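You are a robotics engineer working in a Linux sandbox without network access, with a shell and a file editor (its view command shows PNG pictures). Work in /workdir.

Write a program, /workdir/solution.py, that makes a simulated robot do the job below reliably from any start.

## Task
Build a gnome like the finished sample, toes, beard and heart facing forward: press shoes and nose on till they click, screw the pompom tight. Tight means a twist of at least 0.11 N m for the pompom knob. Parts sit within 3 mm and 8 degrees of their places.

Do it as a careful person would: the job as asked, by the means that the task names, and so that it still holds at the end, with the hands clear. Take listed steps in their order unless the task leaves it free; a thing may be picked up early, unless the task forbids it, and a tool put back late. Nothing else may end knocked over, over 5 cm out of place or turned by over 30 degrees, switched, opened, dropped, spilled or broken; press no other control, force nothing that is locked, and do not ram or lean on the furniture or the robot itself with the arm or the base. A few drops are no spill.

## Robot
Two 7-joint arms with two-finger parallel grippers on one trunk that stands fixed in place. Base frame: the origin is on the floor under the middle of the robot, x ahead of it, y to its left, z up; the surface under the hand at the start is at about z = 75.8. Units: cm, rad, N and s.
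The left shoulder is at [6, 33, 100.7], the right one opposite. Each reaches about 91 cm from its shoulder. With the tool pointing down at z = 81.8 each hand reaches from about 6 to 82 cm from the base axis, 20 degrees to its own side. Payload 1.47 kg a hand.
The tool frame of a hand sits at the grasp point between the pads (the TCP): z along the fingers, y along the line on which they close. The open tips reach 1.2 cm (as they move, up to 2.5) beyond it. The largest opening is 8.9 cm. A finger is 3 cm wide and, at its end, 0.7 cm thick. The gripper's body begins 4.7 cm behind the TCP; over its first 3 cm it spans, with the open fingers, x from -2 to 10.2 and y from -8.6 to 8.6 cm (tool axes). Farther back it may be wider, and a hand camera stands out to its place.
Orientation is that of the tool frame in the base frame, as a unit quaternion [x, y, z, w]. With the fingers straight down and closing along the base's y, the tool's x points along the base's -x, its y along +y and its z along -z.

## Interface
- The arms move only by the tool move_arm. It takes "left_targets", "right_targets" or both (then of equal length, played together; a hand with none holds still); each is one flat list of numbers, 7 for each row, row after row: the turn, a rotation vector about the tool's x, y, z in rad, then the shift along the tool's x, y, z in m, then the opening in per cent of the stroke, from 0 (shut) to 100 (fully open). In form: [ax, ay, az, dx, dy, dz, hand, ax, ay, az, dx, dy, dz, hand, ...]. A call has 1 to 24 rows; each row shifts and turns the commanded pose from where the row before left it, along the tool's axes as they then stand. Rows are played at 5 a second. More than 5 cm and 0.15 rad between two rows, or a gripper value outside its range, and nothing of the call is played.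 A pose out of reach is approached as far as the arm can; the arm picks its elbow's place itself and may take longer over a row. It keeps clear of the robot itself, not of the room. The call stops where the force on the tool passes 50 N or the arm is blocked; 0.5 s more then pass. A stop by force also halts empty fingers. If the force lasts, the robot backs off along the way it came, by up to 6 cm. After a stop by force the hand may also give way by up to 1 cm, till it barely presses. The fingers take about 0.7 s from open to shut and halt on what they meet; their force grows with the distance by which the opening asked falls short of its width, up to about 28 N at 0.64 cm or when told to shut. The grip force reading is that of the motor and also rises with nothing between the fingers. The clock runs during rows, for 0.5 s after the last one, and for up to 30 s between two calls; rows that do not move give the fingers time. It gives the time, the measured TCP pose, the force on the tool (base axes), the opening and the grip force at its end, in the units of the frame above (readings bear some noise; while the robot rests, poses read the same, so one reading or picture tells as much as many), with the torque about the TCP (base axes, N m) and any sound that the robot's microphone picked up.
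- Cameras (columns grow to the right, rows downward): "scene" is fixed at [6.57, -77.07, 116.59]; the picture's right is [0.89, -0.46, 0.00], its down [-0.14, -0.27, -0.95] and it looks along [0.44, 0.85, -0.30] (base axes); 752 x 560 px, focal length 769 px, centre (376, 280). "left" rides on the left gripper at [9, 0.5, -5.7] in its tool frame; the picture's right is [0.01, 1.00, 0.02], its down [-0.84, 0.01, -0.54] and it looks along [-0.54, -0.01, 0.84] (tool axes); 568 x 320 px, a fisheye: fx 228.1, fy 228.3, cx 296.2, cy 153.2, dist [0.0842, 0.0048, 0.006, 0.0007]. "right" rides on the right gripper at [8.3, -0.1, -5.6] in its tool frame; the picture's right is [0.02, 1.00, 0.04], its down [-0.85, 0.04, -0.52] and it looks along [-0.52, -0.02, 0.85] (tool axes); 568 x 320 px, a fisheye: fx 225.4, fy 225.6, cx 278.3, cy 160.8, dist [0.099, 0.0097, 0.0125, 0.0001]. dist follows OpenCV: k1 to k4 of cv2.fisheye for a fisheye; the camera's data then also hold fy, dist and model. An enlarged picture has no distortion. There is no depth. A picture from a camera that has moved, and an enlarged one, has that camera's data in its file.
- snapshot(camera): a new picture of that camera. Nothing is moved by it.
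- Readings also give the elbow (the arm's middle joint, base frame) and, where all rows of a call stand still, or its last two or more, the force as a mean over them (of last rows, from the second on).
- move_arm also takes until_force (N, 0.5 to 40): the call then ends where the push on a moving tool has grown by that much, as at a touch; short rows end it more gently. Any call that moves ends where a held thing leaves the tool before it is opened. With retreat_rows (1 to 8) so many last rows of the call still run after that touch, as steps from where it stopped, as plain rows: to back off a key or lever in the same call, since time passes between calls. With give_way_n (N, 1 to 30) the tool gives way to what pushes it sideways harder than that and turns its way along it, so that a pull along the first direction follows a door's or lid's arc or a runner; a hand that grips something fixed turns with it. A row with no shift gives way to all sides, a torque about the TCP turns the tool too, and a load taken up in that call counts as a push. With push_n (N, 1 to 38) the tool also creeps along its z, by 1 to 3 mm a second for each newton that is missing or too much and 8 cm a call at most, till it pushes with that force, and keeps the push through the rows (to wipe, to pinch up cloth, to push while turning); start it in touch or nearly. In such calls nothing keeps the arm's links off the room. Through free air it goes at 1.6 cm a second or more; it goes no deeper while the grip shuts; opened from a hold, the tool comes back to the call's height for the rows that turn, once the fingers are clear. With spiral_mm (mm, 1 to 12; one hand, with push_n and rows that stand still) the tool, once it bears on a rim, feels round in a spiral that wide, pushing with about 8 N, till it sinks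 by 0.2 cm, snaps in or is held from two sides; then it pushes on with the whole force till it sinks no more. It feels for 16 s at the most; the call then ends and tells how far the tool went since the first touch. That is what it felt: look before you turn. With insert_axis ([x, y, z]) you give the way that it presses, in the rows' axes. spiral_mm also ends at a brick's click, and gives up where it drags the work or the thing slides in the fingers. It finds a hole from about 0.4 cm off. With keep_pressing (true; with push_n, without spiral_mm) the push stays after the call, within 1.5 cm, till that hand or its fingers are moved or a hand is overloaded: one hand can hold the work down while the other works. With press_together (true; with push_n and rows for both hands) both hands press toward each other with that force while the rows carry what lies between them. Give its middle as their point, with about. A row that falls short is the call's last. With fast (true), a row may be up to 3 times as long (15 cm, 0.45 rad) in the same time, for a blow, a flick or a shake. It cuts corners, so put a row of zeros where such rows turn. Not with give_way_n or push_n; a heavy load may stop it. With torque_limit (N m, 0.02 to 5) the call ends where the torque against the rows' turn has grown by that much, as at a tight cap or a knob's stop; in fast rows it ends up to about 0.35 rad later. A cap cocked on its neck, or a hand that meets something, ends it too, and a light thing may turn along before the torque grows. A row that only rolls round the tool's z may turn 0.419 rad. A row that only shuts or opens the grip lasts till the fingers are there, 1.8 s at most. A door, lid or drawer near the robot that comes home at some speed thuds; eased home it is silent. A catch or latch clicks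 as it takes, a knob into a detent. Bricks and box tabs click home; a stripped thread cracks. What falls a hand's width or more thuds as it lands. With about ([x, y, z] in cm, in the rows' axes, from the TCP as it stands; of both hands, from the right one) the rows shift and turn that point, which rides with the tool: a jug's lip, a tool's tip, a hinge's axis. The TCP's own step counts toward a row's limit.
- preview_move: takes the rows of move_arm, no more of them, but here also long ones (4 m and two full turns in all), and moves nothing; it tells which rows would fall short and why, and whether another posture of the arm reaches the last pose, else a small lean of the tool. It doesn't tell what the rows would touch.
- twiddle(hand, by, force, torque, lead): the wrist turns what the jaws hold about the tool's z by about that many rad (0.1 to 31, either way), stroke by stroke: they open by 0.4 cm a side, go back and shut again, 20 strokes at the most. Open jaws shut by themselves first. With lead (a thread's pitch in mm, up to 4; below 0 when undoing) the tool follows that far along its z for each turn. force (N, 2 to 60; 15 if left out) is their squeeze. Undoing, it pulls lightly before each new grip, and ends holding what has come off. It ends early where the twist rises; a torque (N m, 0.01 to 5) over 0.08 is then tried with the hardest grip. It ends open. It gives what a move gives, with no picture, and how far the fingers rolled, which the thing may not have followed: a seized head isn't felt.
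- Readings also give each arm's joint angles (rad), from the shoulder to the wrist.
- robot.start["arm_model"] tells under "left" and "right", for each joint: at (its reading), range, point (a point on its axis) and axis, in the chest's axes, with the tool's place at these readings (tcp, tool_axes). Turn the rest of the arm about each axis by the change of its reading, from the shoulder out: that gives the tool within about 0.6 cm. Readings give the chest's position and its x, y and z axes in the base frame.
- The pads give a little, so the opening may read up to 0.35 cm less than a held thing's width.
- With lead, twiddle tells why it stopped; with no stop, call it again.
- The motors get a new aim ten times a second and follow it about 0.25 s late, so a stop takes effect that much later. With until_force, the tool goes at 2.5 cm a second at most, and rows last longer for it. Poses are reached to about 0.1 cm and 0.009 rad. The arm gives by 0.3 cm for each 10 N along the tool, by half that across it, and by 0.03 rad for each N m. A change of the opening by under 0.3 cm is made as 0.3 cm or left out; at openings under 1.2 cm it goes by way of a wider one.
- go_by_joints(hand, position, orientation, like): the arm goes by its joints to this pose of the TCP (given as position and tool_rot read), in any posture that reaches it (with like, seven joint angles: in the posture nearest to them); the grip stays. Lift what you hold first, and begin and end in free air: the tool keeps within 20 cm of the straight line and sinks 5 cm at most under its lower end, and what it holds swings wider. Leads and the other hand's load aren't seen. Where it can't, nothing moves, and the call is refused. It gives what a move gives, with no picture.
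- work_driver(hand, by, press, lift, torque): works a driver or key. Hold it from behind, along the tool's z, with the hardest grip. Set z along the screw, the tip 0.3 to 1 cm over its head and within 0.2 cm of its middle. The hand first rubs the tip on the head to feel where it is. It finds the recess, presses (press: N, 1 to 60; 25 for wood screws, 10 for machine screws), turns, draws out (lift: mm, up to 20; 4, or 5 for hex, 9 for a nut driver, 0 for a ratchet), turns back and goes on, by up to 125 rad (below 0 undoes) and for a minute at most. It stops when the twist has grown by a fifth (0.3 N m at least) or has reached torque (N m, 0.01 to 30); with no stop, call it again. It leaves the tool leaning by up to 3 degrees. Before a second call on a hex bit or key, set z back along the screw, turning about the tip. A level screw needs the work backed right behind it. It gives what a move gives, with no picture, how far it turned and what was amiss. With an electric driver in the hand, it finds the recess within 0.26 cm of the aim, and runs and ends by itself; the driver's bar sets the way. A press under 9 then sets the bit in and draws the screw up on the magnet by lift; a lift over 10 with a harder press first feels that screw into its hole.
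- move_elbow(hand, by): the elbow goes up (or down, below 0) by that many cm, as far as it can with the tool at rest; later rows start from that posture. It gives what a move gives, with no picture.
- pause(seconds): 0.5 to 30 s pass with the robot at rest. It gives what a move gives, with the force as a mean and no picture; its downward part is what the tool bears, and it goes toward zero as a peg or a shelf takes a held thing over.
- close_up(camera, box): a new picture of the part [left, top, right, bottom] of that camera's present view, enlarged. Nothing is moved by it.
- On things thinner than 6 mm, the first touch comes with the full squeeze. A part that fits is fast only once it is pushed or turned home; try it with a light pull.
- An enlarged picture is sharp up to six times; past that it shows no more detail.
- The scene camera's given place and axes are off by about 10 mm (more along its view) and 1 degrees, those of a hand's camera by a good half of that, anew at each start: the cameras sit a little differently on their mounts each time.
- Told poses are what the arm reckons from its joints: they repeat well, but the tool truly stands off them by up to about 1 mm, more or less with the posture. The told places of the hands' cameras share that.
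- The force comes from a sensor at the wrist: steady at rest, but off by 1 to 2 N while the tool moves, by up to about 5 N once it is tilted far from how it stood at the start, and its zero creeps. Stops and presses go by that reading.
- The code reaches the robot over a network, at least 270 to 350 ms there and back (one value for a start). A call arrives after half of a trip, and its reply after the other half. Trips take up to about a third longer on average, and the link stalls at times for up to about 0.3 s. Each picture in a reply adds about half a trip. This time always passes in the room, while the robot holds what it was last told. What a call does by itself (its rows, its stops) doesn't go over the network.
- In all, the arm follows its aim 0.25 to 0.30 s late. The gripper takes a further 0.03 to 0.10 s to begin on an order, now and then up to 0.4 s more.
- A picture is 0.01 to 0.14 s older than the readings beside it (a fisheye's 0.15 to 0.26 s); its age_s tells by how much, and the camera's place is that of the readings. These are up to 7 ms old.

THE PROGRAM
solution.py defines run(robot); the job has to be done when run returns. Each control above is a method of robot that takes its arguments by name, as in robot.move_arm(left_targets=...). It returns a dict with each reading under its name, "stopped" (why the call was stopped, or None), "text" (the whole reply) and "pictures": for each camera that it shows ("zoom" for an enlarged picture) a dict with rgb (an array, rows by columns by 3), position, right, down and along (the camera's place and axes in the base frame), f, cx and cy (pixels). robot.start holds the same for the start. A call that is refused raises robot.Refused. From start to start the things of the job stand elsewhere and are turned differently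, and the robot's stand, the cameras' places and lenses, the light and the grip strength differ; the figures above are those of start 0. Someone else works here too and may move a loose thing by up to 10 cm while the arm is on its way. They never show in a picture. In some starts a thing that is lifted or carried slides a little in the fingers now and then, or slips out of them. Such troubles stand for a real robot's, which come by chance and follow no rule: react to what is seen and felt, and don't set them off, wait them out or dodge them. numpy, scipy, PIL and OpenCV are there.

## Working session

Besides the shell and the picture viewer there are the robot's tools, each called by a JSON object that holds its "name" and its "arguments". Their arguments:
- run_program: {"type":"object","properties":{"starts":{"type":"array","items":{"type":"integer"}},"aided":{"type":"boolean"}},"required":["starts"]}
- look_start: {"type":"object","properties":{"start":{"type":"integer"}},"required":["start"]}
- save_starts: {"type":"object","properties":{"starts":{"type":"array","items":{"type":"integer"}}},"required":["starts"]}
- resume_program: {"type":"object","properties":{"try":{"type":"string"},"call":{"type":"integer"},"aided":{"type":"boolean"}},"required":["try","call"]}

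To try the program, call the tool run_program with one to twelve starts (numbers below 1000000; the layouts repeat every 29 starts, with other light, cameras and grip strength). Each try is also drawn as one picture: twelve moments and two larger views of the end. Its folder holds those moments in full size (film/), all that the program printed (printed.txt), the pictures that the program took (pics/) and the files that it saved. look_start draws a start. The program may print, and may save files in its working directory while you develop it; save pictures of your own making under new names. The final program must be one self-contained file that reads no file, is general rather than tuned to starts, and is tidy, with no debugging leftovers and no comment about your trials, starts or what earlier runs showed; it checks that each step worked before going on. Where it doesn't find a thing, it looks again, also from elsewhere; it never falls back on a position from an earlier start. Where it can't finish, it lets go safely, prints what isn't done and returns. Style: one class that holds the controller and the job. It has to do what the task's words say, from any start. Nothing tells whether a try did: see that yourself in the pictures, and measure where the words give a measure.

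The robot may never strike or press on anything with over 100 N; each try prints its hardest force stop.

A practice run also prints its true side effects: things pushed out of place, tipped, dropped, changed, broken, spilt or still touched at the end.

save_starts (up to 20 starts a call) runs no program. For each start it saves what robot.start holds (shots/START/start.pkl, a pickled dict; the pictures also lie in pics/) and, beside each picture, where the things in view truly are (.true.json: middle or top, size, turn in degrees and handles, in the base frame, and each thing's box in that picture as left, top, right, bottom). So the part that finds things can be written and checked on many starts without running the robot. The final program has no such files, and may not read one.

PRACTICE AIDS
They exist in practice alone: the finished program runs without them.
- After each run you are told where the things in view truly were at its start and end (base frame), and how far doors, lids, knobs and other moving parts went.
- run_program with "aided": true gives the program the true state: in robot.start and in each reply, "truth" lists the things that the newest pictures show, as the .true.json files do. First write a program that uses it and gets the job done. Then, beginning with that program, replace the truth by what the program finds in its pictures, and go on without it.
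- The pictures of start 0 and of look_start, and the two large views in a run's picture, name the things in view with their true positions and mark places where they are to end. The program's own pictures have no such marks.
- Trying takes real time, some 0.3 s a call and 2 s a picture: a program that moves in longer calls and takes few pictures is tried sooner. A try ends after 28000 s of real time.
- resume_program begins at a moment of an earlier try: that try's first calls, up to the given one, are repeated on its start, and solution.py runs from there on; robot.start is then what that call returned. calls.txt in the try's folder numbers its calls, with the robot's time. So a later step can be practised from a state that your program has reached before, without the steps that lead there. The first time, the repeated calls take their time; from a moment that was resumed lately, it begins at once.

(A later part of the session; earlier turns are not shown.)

```bash
cd /workdir/dev; cat core.py
```

```text
"""Builds the gnome: finds the parts with the hand cameras, fits them one by one and checks each.

Lengths are in cm and poses are 4 x 4 matrices in the base frame. A part's own frame has its origin under it,
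x toward its front and z up.
"""
from collections import Counter, namedtuple
from contextlib import suppress
from functools import lru_cache
from itertools import chain, product

import cv2
import numpy as np
from scipy import ndimage
from scipy.sparse import coo_matrix
from scipy.sparse.csgraph import connected_components
from scipy.spatial import ConvexHull, cKDTree
from scipy.spatial.transform import Rotation

HANDS = ("left", "right")
OTHER = {"left": "right", "right": "left"}
UP = np.array([0.0, 0.0, 1.0])
rad = np.radians
inverse = np.linalg.inv

# ---- poses

def unit(v):
    v = np.asarray(v, float)
    return v / np.maximum(np.linalg.norm(v, axis=-1, keepdims=True), 1e-12)

def turn(vector):
    return Rotation.from_rotvec(vector).as_matrix()

def turn_of(matrix):
    return Rotation.from_matrix(matrix).as_rotvec()

def frame(position=(0, 0, 0), rotation=np.eye(3)):
    """The pose with that position and rotation."""
    pose = np.eye(4)
    pose[:3, :3], pose[:3, 3] = rotation, position
    return pose

def shifted(pose, shift):
    return frame(shift) @ pose

def carry(pose, points):
    """The points, given in that pose, in its parent frame."""
    return np.asarray(points, float) @ pose[:3, :3].T + pose[:3, 3]

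def yawed(degrees):
    return turn([0, 0, rad(degrees)])

def yaw_of(pose):
    return np.degrees(np.arctan2(pose[1, 0], pose[0, 0]))

def pointing(heading, tilt=0.0, roll=0.0):
    """The tool's rotation with its -x toward the heading and its fingers tilted that way from straight down."""
    return yawed(heading) @ turn([rad(roll), 0, 0]) @ turn([0, -rad(tilt), 0]) @ np.diag([-1.0, 1.0, -1.0])

def cross(a, b):
    return a[..., [1, 2, 0]] * b[..., [2, 0, 1]] - a[..., [2, 0, 1]] * b[..., [1, 2, 0]]

# ---- the arms

Arm = namedtuple("Arm", "at low high points axes tool side")

def read_arm(start, hand):
    """The arm's kinematic model in the base frame."""
    model, chest = start["arm_model"][hand], np.array(start["chest position"])
    limits = np.array(model["range"])
    axes = Rotation.from_matrix(np.array(model["tool_axes"]).T).as_matrix()
    return Arm(np.array(model["at"]), limits[:, 0], limits[:, 1], model["point"] + chest, unit(model["axis"]),
               frame(model["tcp"] + chest, axes), 1 if hand == "left" else -1)

def forward(arm, joints):
    """The tool's pose and the joints' points and axes in each posture."""
    joints = np.atleast_2d(joints)
    count = len(joints)
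    rotation, shift = np.tile(np.eye(3), (count, 1, 1)), np.zeros((count, 3))
    points, axes = np.empty((count, 7, 3)), np.empty((count, 7, 3))
    for j in range(7):
        points[:, j], axes[:, j] = rotation @ arm.points[j] + shift, rotation @ arm.axes[j]
        skew, angle = np.cross(np.eye(3), arm.axes[j]), (joints[:, j] - arm.at[j])[:, None, None]
        rotation = rotation @ (np.eye(3) + np.sin(angle) * skew + (1 - np.cos(angle)) * (skew @ skew))
        shift = points[:, j] - rotation @ arm.points[j]
    tool = np.tile(np.eye(4), (count, 1, 1))
    tool[:, :3, :3], tool[:, :3, 3] = rotation @ arm.tool[:3, :3], rotation @ arm.tool[:3, 3] + shift
    return tool, points, axes

def solve_joints(arm, goals, joints, steps=30, relax=0.0):
    """Joint angles near the given ones for each tool pose, and whether they reach it."""
    joints = np.array(joints, float)
    for step in range(steps + 1):
        tool, points, axes = forward(arm, joints)
        error = np.hstack([(goals[:, :3, 3] - tool[:, :3, 3]) / 30,
                           turn_of(goals[:, :3, :3] @ tool[:, :3, :3].transpose(0, 2, 1))])
        miss = np.linalg.norm(error, axis=1)
        if step == steps:
            return joints, miss < 0.002
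        jacobian = np.concatenate([cross(axes, tool[:, None, :3, 3] - points) / 30, axes], 2).transpose(0, 2, 1)
        drift = np.zeros_like(joints)
        if step < steps - 6:
            drift = relax * (np.maximum(arm.low + 0.5 - joints, 0) - np.maximum(joints - arm.high + 0.5, 0))
            drift[:, 2] -= 0.5 * relax * joints[:, 2]
            drift[:, 4] -= 0.1 * relax * joints[:, 4]
        gram = jacobian @ jacobian.transpose(0, 2, 1) + (0.0005 + 0.05 * miss)[:, None, None] * np.eye(6)
        wanted = error[..., None] - jacobian @ drift[..., None]
        change = drift + (jacobian.transpose(0, 2, 1) @ np.linalg.solve(gram, wanted))[..., 0]
        change /= np.maximum(np.abs(change).max(1, keepdims=True) / 0.5, 1)
        joints = np.clip(joints + change, arm.low + 0.02, arm.high - 0.02)

def comfort(arm, joints):
    """How far a posture is from joint limits and from the stretched arm, in rad."""
    return np.minimum(np.minimum(joints - arm.low, arm.high - joints).min(-1), joints[..., 3] - 0.4)

def posture_for(arm, goals):
    """Elbow-up joint angles for each tool pose, and whether they reach it."""
    wrist = goals[:, :3, 3] - 24.7 * goals[:, :3, 2] - arm.points[0]
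    joints = np.tile([0.0, 0.0, 0.0, 1.7, 0.0, 1.2, 0.0], (len(goals), 1))
    joints[:, 0] = -arm.side * np.arctan2(wrist[:, 1], wrist[:, 0])
    twist = forward(arm, joints)[0][:, :3, :3].transpose(0, 2, 1) @ goals[:, :3, :3]
    joints[:, 6] = -arm.side * np.arctan2(twist[:, 1, 0] - twist[:, 0, 1], twist[:, 0, 0] + twist[:, 1, 1])
    endless = arm._replace(low=np.r_[arm.low[:6], -99], high=np.r_[arm.high[:6], 99])
    joints = solve_joints(endless, goals, joints, 14, 0.5)[0]
    joints[:, 6] = (joints[:, 6] + np.pi) % (2 * np.pi) - np.pi
    return solve_joints(arm, goals, joints, 22, 0.6)

def fingertip(opening):
    """How far the fingertips reach beyond the TCP at this opening."""
    return np.sqrt(5.5 ** 2 - (opening / 2 - 0.894) ** 2) - 3.0

def hand_boxes(opening):
    """The hand as rounded boxes in the tool frame: centre, half sizes, radius."""
    tip, y = fingertip(opening), opening / 2
    boxes = [(0, 0, -7, 1.4, 4.4, 1.5, 0.8), (0, 0, -10.5, 1.9, 4.2, 1.5, 1), (0, 0, -14, 1.7, 3, 1.5, 2),
             (-4.4, 0, -10, 1.25, 1.4, 2, 0), (9.2, 0, -8.2, 0.2, 0.4, 0.2, 1.6), (6, 0, -10.7, 2, 0.3, 1, 0.5)]
    for side in (-1, 1):
        boxes += [(0, side * (y + 0.33), tip - 1.9, 1.5, 0.33, 1.9, 0), (0, side * (y + 0.9), tip - 2.9, 0.85, 0.4, 2, 0),
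                  (0, side * (y + 1), tip - 5.2, 0.7, 0.2, 0.6, 0.7), (0, side * (4.2 + 0.62 * y), -5.4 - 0.4 * y, 0.1, 0.8, 0.8, 0.8)]
    return np.array(boxes)

def arm_balls(tool, points, axes, side):
    """The arm's links as balls (x, y, z, radius), the wrist's first."""
    flange = [tool[:, :3, 3] - back * tool[:, :3, 2] for back in (17.5, 21, 24.7, 27)]
    centres = flange + [(flange[2] + points[:, 5]) / 2] + [points[:, 5] + side * k * axes[:, 4] for k in range(0, 31, 5)]
    centres += [points[:, 3], (points[:, 3] + points[:, 1]) / 2, points[:, 1], points[:, 1] - 11 * UP, points[:, 1] - 22 * UP]
    radii = [4.6, 4.3, 4.3, 4.3, 5.5] + [6] * 7 + [8] * 5
    return np.concatenate([np.stack(centres, 1), np.tile(radii, (len(tool), 1))[..., None]], 2)

def ball_gap(first, second):
    """The least gap between each set of balls in `first` and the balls in `second`."""
    gap = np.linalg.norm(first[:, :, None, :3] - second[..., None, :, :3], axis=-1)
    return (gap - first[:, :, None, 3] - second[..., None, :, 3]).min((1, 2), initial=99)

# ---- the cameras

View = namedtuple("View", "rgb pose f centre covers", defaults=[()])

def project(view, points):
    """The points' pixels in the view."""
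    local = (np.asarray(points, float) - view.pose[:3, 3]) @ view.pose[:3, :3]
    return local[..., :2] / np.maximum(local[..., 2:], 1e-3) * view.f + view.centre

def rays(view, pixels):
    """The directions in which the view sees these pixels."""
    flat = (np.asarray(pixels, float) - view.centre) / view.f
    return unit(np.concatenate([flat, np.ones(flat.shape[:-1] + (1,))], -1) @ view.pose[:3, :3].T)

def told_pose(picture):
    """The camera's pose as the robot tells it."""
    axes = np.array([picture["right"], picture["down"], picture["along"]]).T
    return frame(picture["position"], Rotation.from_matrix(axes).as_matrix())

def nudge(values):
    """A small motion, given as a turn and a shift."""
    return frame(values[3:6], turn(values[:3]))

def meet(origins, directions, track, count):
    """The point nearest to each bundle of rays."""
    across = np.eye(3) - directions[:, :, None] * directions[:, None, :]
    lhs, rhs = np.tile(1e-9 * np.eye(3), (count, 1, 1)), np.zeros((count, 3, 1))
    np.add.at(lhs, track, across)
    np.add.at(rhs, track, across @ origins[..., None])
    return np.linalg.solve(lhs, rhs)[..., 0]

def feature_tracks(views, table):
    """Features that several views show: the view, the pixel and the feature of each sighting."""
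    sift = cv2.SIFT_create(1200, contrastThreshold=0.02, enable_precise_upscale=True)
    found = []
    for view in views:
        keys, codes = sift.detectAndCompute(cv2.cvtColor(view.rgb, cv2.COLOR_RGB2GRAY), None)
        found.append((np.array([k.pt for k in keys]).reshape(-1, 2), codes))
    first = np.cumsum([0] + [len(pixels) for pixels, _ in found])
    owner = np.repeat(np.arange(len(views)), np.diff(first))
    pixels = np.vstack([pixels for pixels, _ in found])
    sight = np.vstack([rays(view, pixels) for view, (pixels, _) in zip(views, found)])
    origin = np.array([view.pose[:3, 3] for view in views])[owner]
    reach = (table - origin[:, 2]) / np.minimum(sight[:, 2], -1e-3)
    ground = origin + reach[:, None] * sight
    links = []
    for i in range(len(views)):
        for j in range(i):
            if min(len(found[i][0]), len(found[j][0])) < 2:
                continue
            pairs = cv2.BFMatcher().knnMatch(found[i][1], found[j][1], k=2)
            links += [(first[i] + a.queryIdx, first[j] + a.trainIdx) for a, b in pairs if a.distance < 0.75 * b.distance]
    links = np.array(links).reshape(-1, 2)
    links = links[(np.linalg.norm(ground[links[:, 0]] - ground[links[:, 1]], axis=1) < 4) & (reach[links].max(1) < 90)]
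    graph = coo_matrix((np.ones(len(links)), links.T), shape=(len(owner),) * 2)
    label = connected_components(graph, directed=False)[1]
    size = np.bincount(label)
    distinct = np.bincount(np.unique(label * len(views) + owner) // len(views))
    keep = ((size >= 2) & (size == distinct))[label]
    return owner[keep], pixels[keep], np.unique(label[keep], return_inverse=True)[1]

def calibrate(views, table):
    """The correction of the camera's pose on the hand that makes the views agree, and the features' places."""
    owner, pixels, track = feature_tracks(views, table)
    count = track.max() + 1
    focal, centre = np.array([v.f for v in views])[owner], np.array([v.centre for v in views])[owner]
    local = unit(np.c_[(pixels - centre) / focal[:, None], np.ones(len(owner))])
    spread = np.r_[[0.01] * 3, 0.4, 0.4, 1.0, np.tile([0.0007] * 3 + [0.04] * 3, len(views))]
    def misses(x):
        change = (x * spread).reshape(-1, 6)
        poses = np.array([v.pose @ nudge(change[0]) @ nudge(c) for v, c in zip(views, change[1:])])[owner]
        sight = (poses[:, :3, :3] @ local[..., None])[..., 0]
        points = meet(poses[:, :3, 3], sight, track, count)
        return (unit(points[track] - poses[:, :3, 3]) - sight) * focal[:, None], points
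    x = np.zeros(len(spread))
    for scale in (8, 4, 2, 1, 0.6, 0.5, 0.5):
        miss = misses(x)[0]
        worst = np.zeros(count)
        np.maximum.at(worst, track, np.linalg.norm(miss, axis=1))
        weight = (1 / (1 + (worst / scale) ** 2) / max(scale, 0.5))[track, None]
        slope = np.array([((misses(x + 1e-3 * e)[0] - miss) * weight).ravel() / 1e-3 for e in np.eye(len(x))])
        x -= np.linalg.solve(slope @ slope.T + np.eye(len(x)), slope @ (miss * weight).ravel() + x)
    return nudge(x[:6] * spread[:6]), misses(x)[1][worst < 1]
```

```bash
cd /workdir/dev; sed -n 1,420p job.py
```

```text
# ---- the job

LEVER = np.array([55, 55, 35, 45, 25, 28, 12])  # how far a rad of each joint moves the hand
LEAN_BACK = np.array([0, -0.3, 0, 0, 0, 0, 0])
# x from the mat's edge, y, heading, slant and roll of the views over one half of the table
TOUR = [(-20, 36, -45, 30, 0), (-22, 12, 35, 42, 0), (-11, 2, 100, 10, 10), (-13, 12, 165, 0, 0),
        (8, 10, 180, 5, -15), (8, 34, 200, 8, 15), (-14, 38, 190, 0, 0), (-8, 28, 265, 22, -10)]
THINGS = ("base", "sample", "hat", "body", "beard", "heart", "pompom", "nose", "shoe1", "shoe2", "stand")
CLICKING = {"shoe1", "shoe2", "nose"}
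FEELING = [yawed(137.5 * k) @ (0.095 * k ** 0.5, 0, 0) for k in range(14)]  # a spiral of small offsets
TIGHT = 0.16  # N m, with a margin over the 0.11 asked for
REFITS = 5
OFF_HEART = backed(4.5)
OFF_SEAT = backed(7)
OFF_TABLE = backed(5, 3)
ON_BACK = [frame(rotation=turn([0, -rad(pitch), 0])) @ frame((2.8, 0, -rim)) for pitch, rim in ((65, 0.2), (90, 1.3))]
UPRIGHT = {"beard": (0.6, 0, 0.8), "heart": (-1, 0, 0)}
Reach = namedtuple("Reach", "cost hand grasp pose way joints before", defaults=[None] * 4)

def cheapest(reaches):
    return min(reaches, key=lambda reach: reach.cost, default=None)

def holds(grasps, hands=HANDS):
    """Each grasp by each hand, as reaches to go on from."""
    return [Reach(grasp.cost, hand, grasp) for hand in hands for grasp in grasps]

def host(name):
    """What the part is fitted to."""
    return "beard" if name == "nose" else "base"

class Trouble(Exception):
    """A step did not go as planned."""

class OutOfReach(Trouble):
    """An arm did not get to where it was sent."""

class Lost(Trouble):
    """A thing is nowhere to be seen."""

class Moved(Trouble):
    """A thing is not where it was."""

class Refusal(Trouble):
    """The robot refused a call."""

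class GnomeBuilder:
    """Keeps track of the things, moves the arms and builds the gnome."""

    def __init__(self, robot):
        self.robot, self.state = robot, robot.start
        self.arm = {hand: read_arm(robot.start, hand) for hand in HANDS}
        self.aim = {hand: self.tool(hand) for hand in HANDS}
        self.exit = dict(self.aim)
        self.opening = dict.fromkeys(HANDS, FULL)
        self.lens = {hand: robot.start["pictures"][hand] for hand in HANDS}
        self.mount = {hand: inverse(self.tool(hand)) @ told_pose(self.lens[hand]) for hand in HANDS}
        self.fix, self.edge, self.chance = {}, {}, np.random.default_rng(0)
        self.table = self.floor = TABLE
        self.parent = dict.fromkeys(THINGS)
        self.local, self.taken = dict.fromkeys(THINGS, NOWHERE), {}
        self.clutter, self.bench, self.watcher = np.zeros((0, 3)), None, None
        self.faults, self.surveyed, self.snags = Counter(), False, {hand: [] for hand in HANDS}
        self.swell, self.clicks, self.clicked, self.done = {}, 0, set(), set()

    # ---- what is where

    def tool(self, hand):
        return frame(self.state[hand + "_position"], Rotation.from_quat(self.state[hand + "_tool_rot"]).as_matrix())

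    def joints(self, hand):
        return np.array(self.state[hand + "_joint angles"])

    def width(self, hand):
        return self.state[hand + "_grip_width"]

    def force(self, hand):
        return np.array(self.state[hand + "_contact_force"])

    def twist(self, hand):
        """The torque against a clockwise turn of the tool."""
        return -self.tool(hand)[:3, 2] @ self.state[hand + "_ft_torque"]

    def pads(self, hand):
        """The tool's frame, moved to where the fingers hold things."""
        return self.tool(hand) @ frame((0, 0, fingertip(self.width(hand)) - 0.8))

    def pose(self, name):
        """The pose of a thing or a hand; None stands for the base frame."""
        if name is None or name in HANDS:
            return self.tool(name) if name else np.eye(4)
        return self.pose(self.parent[name]) @ self.local[name]

    def attach(self, name, parent, pose=None):
        """Notes that the thing rides on that thing or hand, or lies free."""
        self.local[name] = inverse(self.pose(parent)) @ (self.pose(name) if pose is None else pose)
        self.parent[name] = parent

    def missing(self):
        return [name for name in THINGS if kind(name) in LOOKS and self.parent[name] is None and np.allclose(self.local[name], NOWHERE)]

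    def family(self, name):
        """The thing and all that rides on it."""
        return [name] + [member for child in THINGS if self.parent[child] == name for member in self.family(child)]

    def load(self, hand):
        """What the hand holds."""
        return self.family(hand)[1:]

    def others(self, *names):
        return [thing for thing in THINGS if not any(thing in self.family(name) for name in names)]

    def pieces(self, names, origin=None):
        back = inverse(self.pose(origin))
        return [moved(piece, back @ self.pose(name)) for name in names for piece in SHAPES[kind(name)]]

    def solids(self, names):
        """The things as convex pieces, with the bulk that their outlines leave out."""
        return self.pieces(names) + [moved(piece, self.pose(name)) for name in names for piece in BULK.get(name, [])]

    def surface(self, names, origin=None):
        """Points all over the things."""
        back = inverse(self.pose(origin))
        return np.vstack([np.zeros((0, 3))] + [carry(back @ self.pose(name), SKINS[kind(name)]) for name in names])

    def obstacles(self, *without):
        """A search tree of all that is on the table but these things."""
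        return cKDTree(np.vstack([self.clutter, self.surface(self.others(*without))]))

    def seat(self, name):
        return self.pose(host(name)) @ SEATS[name]

    def seated(self, name):
        """The right pose for the part that is nearest to its present one."""
        off, period = inverse(self.seat(name)) @ self.pose(name), 360 / SYMMETRY[kind(name)]
        yaw = yaw_of(off) if period < 90 else period * round(yaw_of(off) / period)
        return self.seat(name) @ frame(rotation=yawed(yaw))

    def height(self, name):
        """How far the part is short of its seat."""
        return (inverse(self.seat(name)) @ self.pose(name))[2, 3]

    def engaged(self, name):
        """Whether the part is on its peg or rod, or in its hole."""
        if name not in SEATS:
            return False
        x, y, height = (inverse(self.seat(name)) @ self.pose(name))[:3, 3]
        return np.hypot(x, y) < 0.7 and -1 < height < ENTRIES[kind(name)] - 0.3

    def fallen(self, name):
        """Whether the loose part lies otherwise than it can be fitted from."""
        level = abs(self.pose(name)[2, 0]) if name == "heart" else self.pose(name)[2, 2]
        return self.parent[name] is None and name != "base" and level < 0.94

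    def on_stand(self, name):
        return name == "beard" and self.parent[name] is None and self.pose(name)[2, 3] > self.table + 6

    def holding(self, name, pose):
        """The tool pose that brings the held part to that pose."""
        return pose @ inverse(self.local[name])

    # ---- moving

    def call(self, control, **arguments):
        """Calls a control, counts the clicks and tells why it stopped, if it did."""
        try:
            self.state = getattr(self.robot, control)(**arguments)
        except self.robot.Refused as refusal:
            raise Refusal(refusal)
        self.clicks += "snap" in str(self.state.get("heard"))
        return self.state["stopped"]

    def check_grips(self):
        """Notices a part that has slipped out."""
        for hand in HANDS:
            told = "(%s hand): the held thing left" % hand in str(self.state["stopped"])
            if self.load(hand) and (told or self.width(hand) < 0.25):
                name = self.load(hand)[0]
                self.attach(name, None, NOWHERE)
                raise Trouble("the %s slipped out" % kind(name))

    def play(self, hand, rows, goal, rest=1, **options):
        """Plays rows that lead to the goal; tells whether a limit among the options ended them."""
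        rows, stopped = [[*row, 100 * self.opening[hand] / FULL] for row in rows + [[0] * 6] * rest], None
        while rows and not stopped:
            stopped = self.call("move_arm", **{hand + "_targets": np.ravel(rows[:24]).tolist()}, **options)
            del rows[:24]
        short = np.linalg.norm((goal - self.tool(hand))[:3, 3]) > 0.8 + 0.15 * np.linalg.norm(self.force(hand))
        self.aim[hand] = self.tool(hand) if stopped or short or "push_n" in options else goal
        if stopped:
            self.aim[OTHER[hand]] = self.tool(OTHER[hand])
        self.check_grips()
        if short and not stopped:
            self.snags[hand].append(self.joints(hand))
        if (stopped or short) and not options:
            raise Trouble(stopped) if stopped else OutOfReach("the %s arm falls short" % hand)
        return bool(stopped or short)

    def move(self, hand, goal, step=2.5, **options):
        """A straight move of the tool."""
        begin = self.aim[hand]
        shift, twist = (goal - begin)[:3, 3] @ begin[:3, :3], turn_of(begin[:3, :3].T @ goal[:3, :3])
        count = int(np.ceil(max(np.linalg.norm(shift) / step, np.linalg.norm(twist) / 0.12, 1e-6)))
        rows = [[*twist / count, *shift / count / 100 @ turn(twist * k / count)] for k in range(count)]
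        return self.play(hand, rows, goal, **options)

    def settle(self, hand, goal):
        """Moves to the goal and works off what the joints fall short by, at the held part if there is one."""
        point = self.local[self.load(hand)[0]][:3, 3] if self.load(hand) else np.zeros(3)
        self.glide(hand, goal)
        for _ in range(3):
            miss = carry(goal, point) - carry(self.tool(hand), point)
            if np.linalg.norm(miss) < 0.06:
                break
            self.move(hand, shifted(self.aim[hand], 0.7 * miss))

    def glide(self, hand, goal):
        """A straight move that gives up when the hand keeps meeting something."""
        if all(self.move(hand, goal, step=1, rest=0, until_force=limit) for limit in (8, 8, 11, 15)):
            self.snags[hand].append(self.joints(hand))
            raise Trouble("something is in the %s hand's way" % hand)

    def feed(self, hand, goal, limit, step=0.2, depth=np.inf):
        """Steps toward the goal, giving way sideways, up to that push or depth or a click; gives the push."""
        begin, start, zero, clicks = self.aim[hand], self.tool(hand), self.force(hand), self.clicks
        way, aside = (goal - begin)[:3, 3], np.zeros(3)
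        for share in np.linspace(0, 1, 2 + int(np.linalg.norm(way) / step))[1:]:
            self.move(hand, shifted(begin, share * way + aside), rest=0)
            push = (zero - self.force(hand)) @ unit(way)
            if push > limit or self.clicks > clicks or (start - self.tool(hand))[2, 3] > depth:
                break
            aside = np.clip(aside + 0.025 * (self.force(hand) - zero + push * unit(way)), -0.4, 0.4)
        return push

    def ease(self, hand):
        """Stops pushing."""
        self.move(hand, frame(self.tool(hand)[:3, 3], self.aim[hand][:3, :3]))

    def grip(self, hand, opening):
        self.opening[hand] = min(opening, FULL)
        self.play(hand, [], self.aim[hand])
        return self.width(hand)

    def posed(self, hand, joints):
        """The tool's poses in these postures, with the hand (7) and the arm as rough balls."""
        tools, points, axes = forward(self.arm[hand], joints)
        links = arm_balls(tools, points, axes, self.arm[hand].side)
        return tools, np.concatenate([place_balls(tools, ROUGH_HAND), links], 1)

    def body_gap(self, hand, balls):
        """The least gap from the posed arm to the other arm, and from its hand to its own upper arm."""
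        neighbour = self.posed(OTHER[hand], self.joints(OTHER[hand]))[1][0]
        neighbour[19:22, 3] += 5.5
        return np.minimum(ball_gap(balls, neighbour), ball_gap(balls[:, :7], balls[:, 19:]))

    def clearance(self, hand, joints, tree):
        """The least gap between the arm, with what it holds, and all else, in each posture."""
        tools, balls = self.posed(hand, joints)
        load = thinned(self.surface(self.load(hand), hand), 1.0)
        fine = np.vstack([*hand_balls(round(self.width(hand), 1)), np.c_[load, np.full(len(load), 0.3)]])
        outer = np.concatenate([place_balls(tools, fine), balls[:, 7:19]], 1)
        return np.minimum(room(outer, tree, self.floor), self.body_gap(hand, balls))

    def clear_to(self, hand, goal):
        """Whether the short straight way to the goal is free and within reach."""
        (joints,), (reached,) = solve_joints(self.arm[hand], goal[None], [self.joints(hand)], 12)
        gaps = self.clearance(hand, np.linspace(self.joints(hand), joints, 4), self.obstacles(hand))
        return reached and comfort(self.arm[hand], joints) > 0.03 and gaps.min() > min(gaps[0] - 0.2, 1.2)

    def route(self, hand, goal):
        """Joint-space way points to the goal posture that keep clear of everything."""
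        arm, here, tree = self.arm[hand], self.joints(hand), self.obstacles(hand)
        ends = np.array([here, goal])
        gaps = self.clearance(hand, ends, tree) - 0.3

        def clear(way, margin):
            path = np.vstack([np.linspace(a, b, 2 + int(np.abs((b - a) * LEVER).sum() / margin)) for a, b in zip(way, way[1:])])
            gone = np.cumsum(np.r_[0, np.abs(np.diff(path, axis=0) * LEVER).sum(1)]) * margin / 50
            need = np.minimum(np.minimum(gaps[0] + gone, gaps[1] + gone[-1] - gone), margin)
            return all((self.clearance(hand, path[::skip], tree) >= need[::skip]).all() for skip in (12, 4, 1))

        lifted = solve_joints(arm, backed(6, 10)(forward(arm, ends)[0]), ends, 8)[0]
        low = np.maximum(arm.low + 0.1, [-9, -1.05, -9, -9, -9, -9, -9])
        for near, margin in ((ends, 2.5), (lifted, 2.5), (lifted, 1.2)):
            ways = []
            for scale in np.linspace(0.15, 1.1, 400):
                vias = near + self.chance.uniform(0, 0.35, (2, 1)) * (near[::-1] - near)
                vias += scale * self.chance.normal(LEAN_BACK, 0.2, (2, 7))
                ways.append([here, *np.clip(vias, low, arm.high - 0.1), goal])
            places = forward(arm, np.vstack(ways))[0][:, :3, 3].reshape(-1, 4, 3)
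            lengths = np.linalg.norm(np.diff(places, axis=1), axis=2)
            lengths += 0.3 * np.linalg.norm(np.diff(ways, axis=1) * LEVER, axis=2)
            for way in [ends] + [ways[k] for k in lengths.sum(1).argsort()]:
                if clear(way, margin):
                    return way
        raise Trouble("no clear way for the %s arm" % hand)

    def travel(self, hand, goal, posture=None):
        """Goes through free air to the goal, in a posture like the given one; short legs keep the arm on its route."""
        arm, self.watcher = self.arm[hand], None
        solved = posture_for(arm, goal[None]) if posture is None else solve_joints(arm, goal[None], [posture], 15)
        (posture,), (reached,) = solved
        if not reached:
            raise Trouble("out of the %s arm's reach" % hand)
        way = self.route(hand, posture)
        hops = [q for a, b in zip(way, way[1:]) for q in np.linspace(a, b, 2 + int(max(np.abs(b - a) @ LEVER / 90, *np.abs(b - a))))[1:]]
        for pose, joints in zip([*forward(arm, np.array(hops))[0][:-1], goal], hops):
            try:
                self.hop(hand, pose, joints)
            finally:
                self.exit[hand] = self.aim[hand]

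    def hop(self, hand, pose, joints):
        """One leg of a route; where the robot will not go by its joints, the hand feels its way along the same line."""
        try:
            stopped = self.call("go_by_joints", hand=hand, position=pose[:3, 3].tolist(), like=joints.tolist(),
                                orientation=Rotation.from_matrix(pose[:3, :3]).as_quat().tolist())
        except Refusal:
            for via in [*forward(self.arm[hand], np.linspace(self.joints(hand), joints, 5)[1:-1])[0], pose]:
                self.glide(hand, via)
            return
        self.aim[hand] = self.tool(hand) if stopped else pose
        self.check_grips()
        if stopped:
            raise Trouble(stopped)

    def withdraw(self, hand):
        """Takes the hand back to free air the way it came."""
        try:
            if np.linalg.norm((self.aim[hand] - self.tool(hand))[:3, 3]) > 0.5:
                self.ease(hand)
            if not np.allclose(self.aim[hand], self.exit[hand]):
                self.move(hand, self.exit[hand], step=1.2, rest=0)
        except OutOfReach:
            self.exit[hand] = self.aim[hand]

    def park(self, hand):
        """Takes the hand high and to its own side."""
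        side = self.arm[hand].side
        rest = frame([30, 44 * side, self.table + 36], pointing(-90 * side))
        self.withdraw(hand)
        if np.linalg.norm(self.tool(hand) - rest) > 2:
            self.travel(hand, rest)

    # ---- looking

    def blockers(self, hand):
        """What of the robot may hide something from the hand's camera."""
        other = OTHER[hand]
        links = map(ball_blocker, self.posed(other, self.joints(other))[1][0, 7:20])
        return [*hand_blockers(self.tool(hand), self.width(hand))[6:], *hand_blockers(self.tool(other), self.width(other)), *links]

    def picture(self, hand, middle, half):
        """An enlarged picture of a square of the hand camera's view."""
        shot = self.robot.close_up(camera=hand, box=np.r_[middle - half, middle + half].tolist())["pictures"]["zoom"]
        pose = told_pose(shot) @ self.fix.get(hand, np.eye(4))
        return View(shot["rgb"], pose, shot["f"], np.array([shot["cx"], shot["cy"]]) - 0.5, self.blockers(hand))

    def look(self, hand, points, margin):
        """An enlarged picture that holds the points with that margin, as far as the lens sees."""
        lens, camera = self.lens[hand], self.tool(hand) @ self.mount[hand] @ self.fix[hand]
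        local = carry(inverse(camera), points)
        angle = np.arctan2(np.hypot(local[:, 0], local[:, 1]), local[:, 2])
        bent = angle * np.polyval([*lens["dist"][::-1], 1], angle ** 2)
        pixels = unit(local[:, :2]) * bent[:, None] * lens["f"] + [lens["cx"], lens["cy"]]
        pad = lens["f"] * margin / np.linalg.norm(local, axis=1, keepdims=True)
        size = np.array(lens["rgb"].shape[1::-1])
        low, high = np.clip((pixels - pad).min(0), 0, size), np.clip((pixels + pad).max(0), 0, size)
        half = np.clip((high - low).max() / 2, 35, 150)
        return self.picture(hand, np.clip((low + high) / 2, half, size - half), half)

    def look_twice(self, hand, name):
        """Pictures of the thing from either side of where the hand is, as far as there is room."""
        middle, points, views = self.aim[hand], self.surface(self.family(name)), []
        depth = carry(inverse(middle), points)[:, 2]
        points = points[depth > min(-2, np.median(depth))]
        sides = middle @ frame((0, -3, 0)), middle @ frame((0, 3, 0))
        for stand in [side if self.clear_to(hand, side) else middle for side in sides]:
            self.move(hand, stand)
            views.append(self.look(hand, points, 1.5))
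        self.move(hand, middle, rest=0)
        return views

    def look_together(self, hand, points, margin):
        """The hand's picture of the points, and the other hand's if it is watching."""
        views = [self.look(hand, points, margin)]
        if self.watcher is not None:
            view = self.look(OTHER[hand], points, margin)
            views.append(view._replace(pose=shifted(view.pose, self.watcher)))
        return views

    def watch(self, hand, names, points, headings, elevation=40):
        """Takes the empty hand to where it sees these points of the things, if it can along one of the headings."""
        covers, tools, costs = self.solids(self.others(*names)) + self.blockers(hand)[8:], [], []
        for heading, slant, distance in product(range(0, 360, 20), (65, 50, 35, 15), (22, 30, 40)):
            eye, rotation = points.mean(0) - distance * pointing(heading, slant)[:, 2], pointing(heading, slant - 42)
            aside = min(abs((heading - wanted + 180) % 360 - 180) for wanted in headings)
            tools.append(frame(eye - rotation @ self.mount[hand][:3, 3], rotation))
            unseen = hidden(eye, points, covers) | (unit(points - eye) @ pointing(heading, slant - 5)[:, 2] < 0.9)
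            costs.append(8 * unseen.mean() + aside / 25 + abs(90 - slant - elevation) / 25 + distance / 25)
        awkward, joints = self.run_cost(hand, np.array(tools), np.array(tools), FULL, self.obstacles())
        balls = self.posed(hand, joints)[1]
        costs = costs + awkward + 4 * penalty(self.body_gap(hand, balls) - 6, 5)
        costs += 4 * penalty(room(balls[:, :19], self.obstacles(), self.floor) - 1, 4)
        if costs.min() == np.inf:
            raise Trouble("the %s hand gets no sight of the %s" % (hand, kind(names[0])))
        self.grip(hand, FULL)
        self.travel(hand, tools[costs.argmin()], joints[costs.argmin()])
        self.move(hand, self.aim[hand], rest=0)

    def post_watcher(self, name):
        """Has the free hand watch the held part; a small offset is its camera's, the rest a slide of the part."""
        holder = self.parent[name]
        hand, pads = OTHER[holder], self.pads(holder)
        across = yaw_of(pads @ frame(rotation=yawed(90)))
        self.watch(hand, [name], carry(self.pose(name), np.outer([-0.5, -0.3, 0, 0.5, SKINS[kind(name)][:, 2].max()], UP)), [across, across + 180], 30)
        view = self.look(hand, self.surface(self.family(name)), 1.5)
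        fit = self.refine(name, [view], [0.04] * 3 + [0.2] * 3 + [0.01], pads)
        if fit.support > 0.6:
            offset = (pads - fit.pose @ inverse(self.pose(name)) @ pads)[:3, 3]
            self.watcher = offset * min(0.25 / np.linalg.norm(offset), 1)
```

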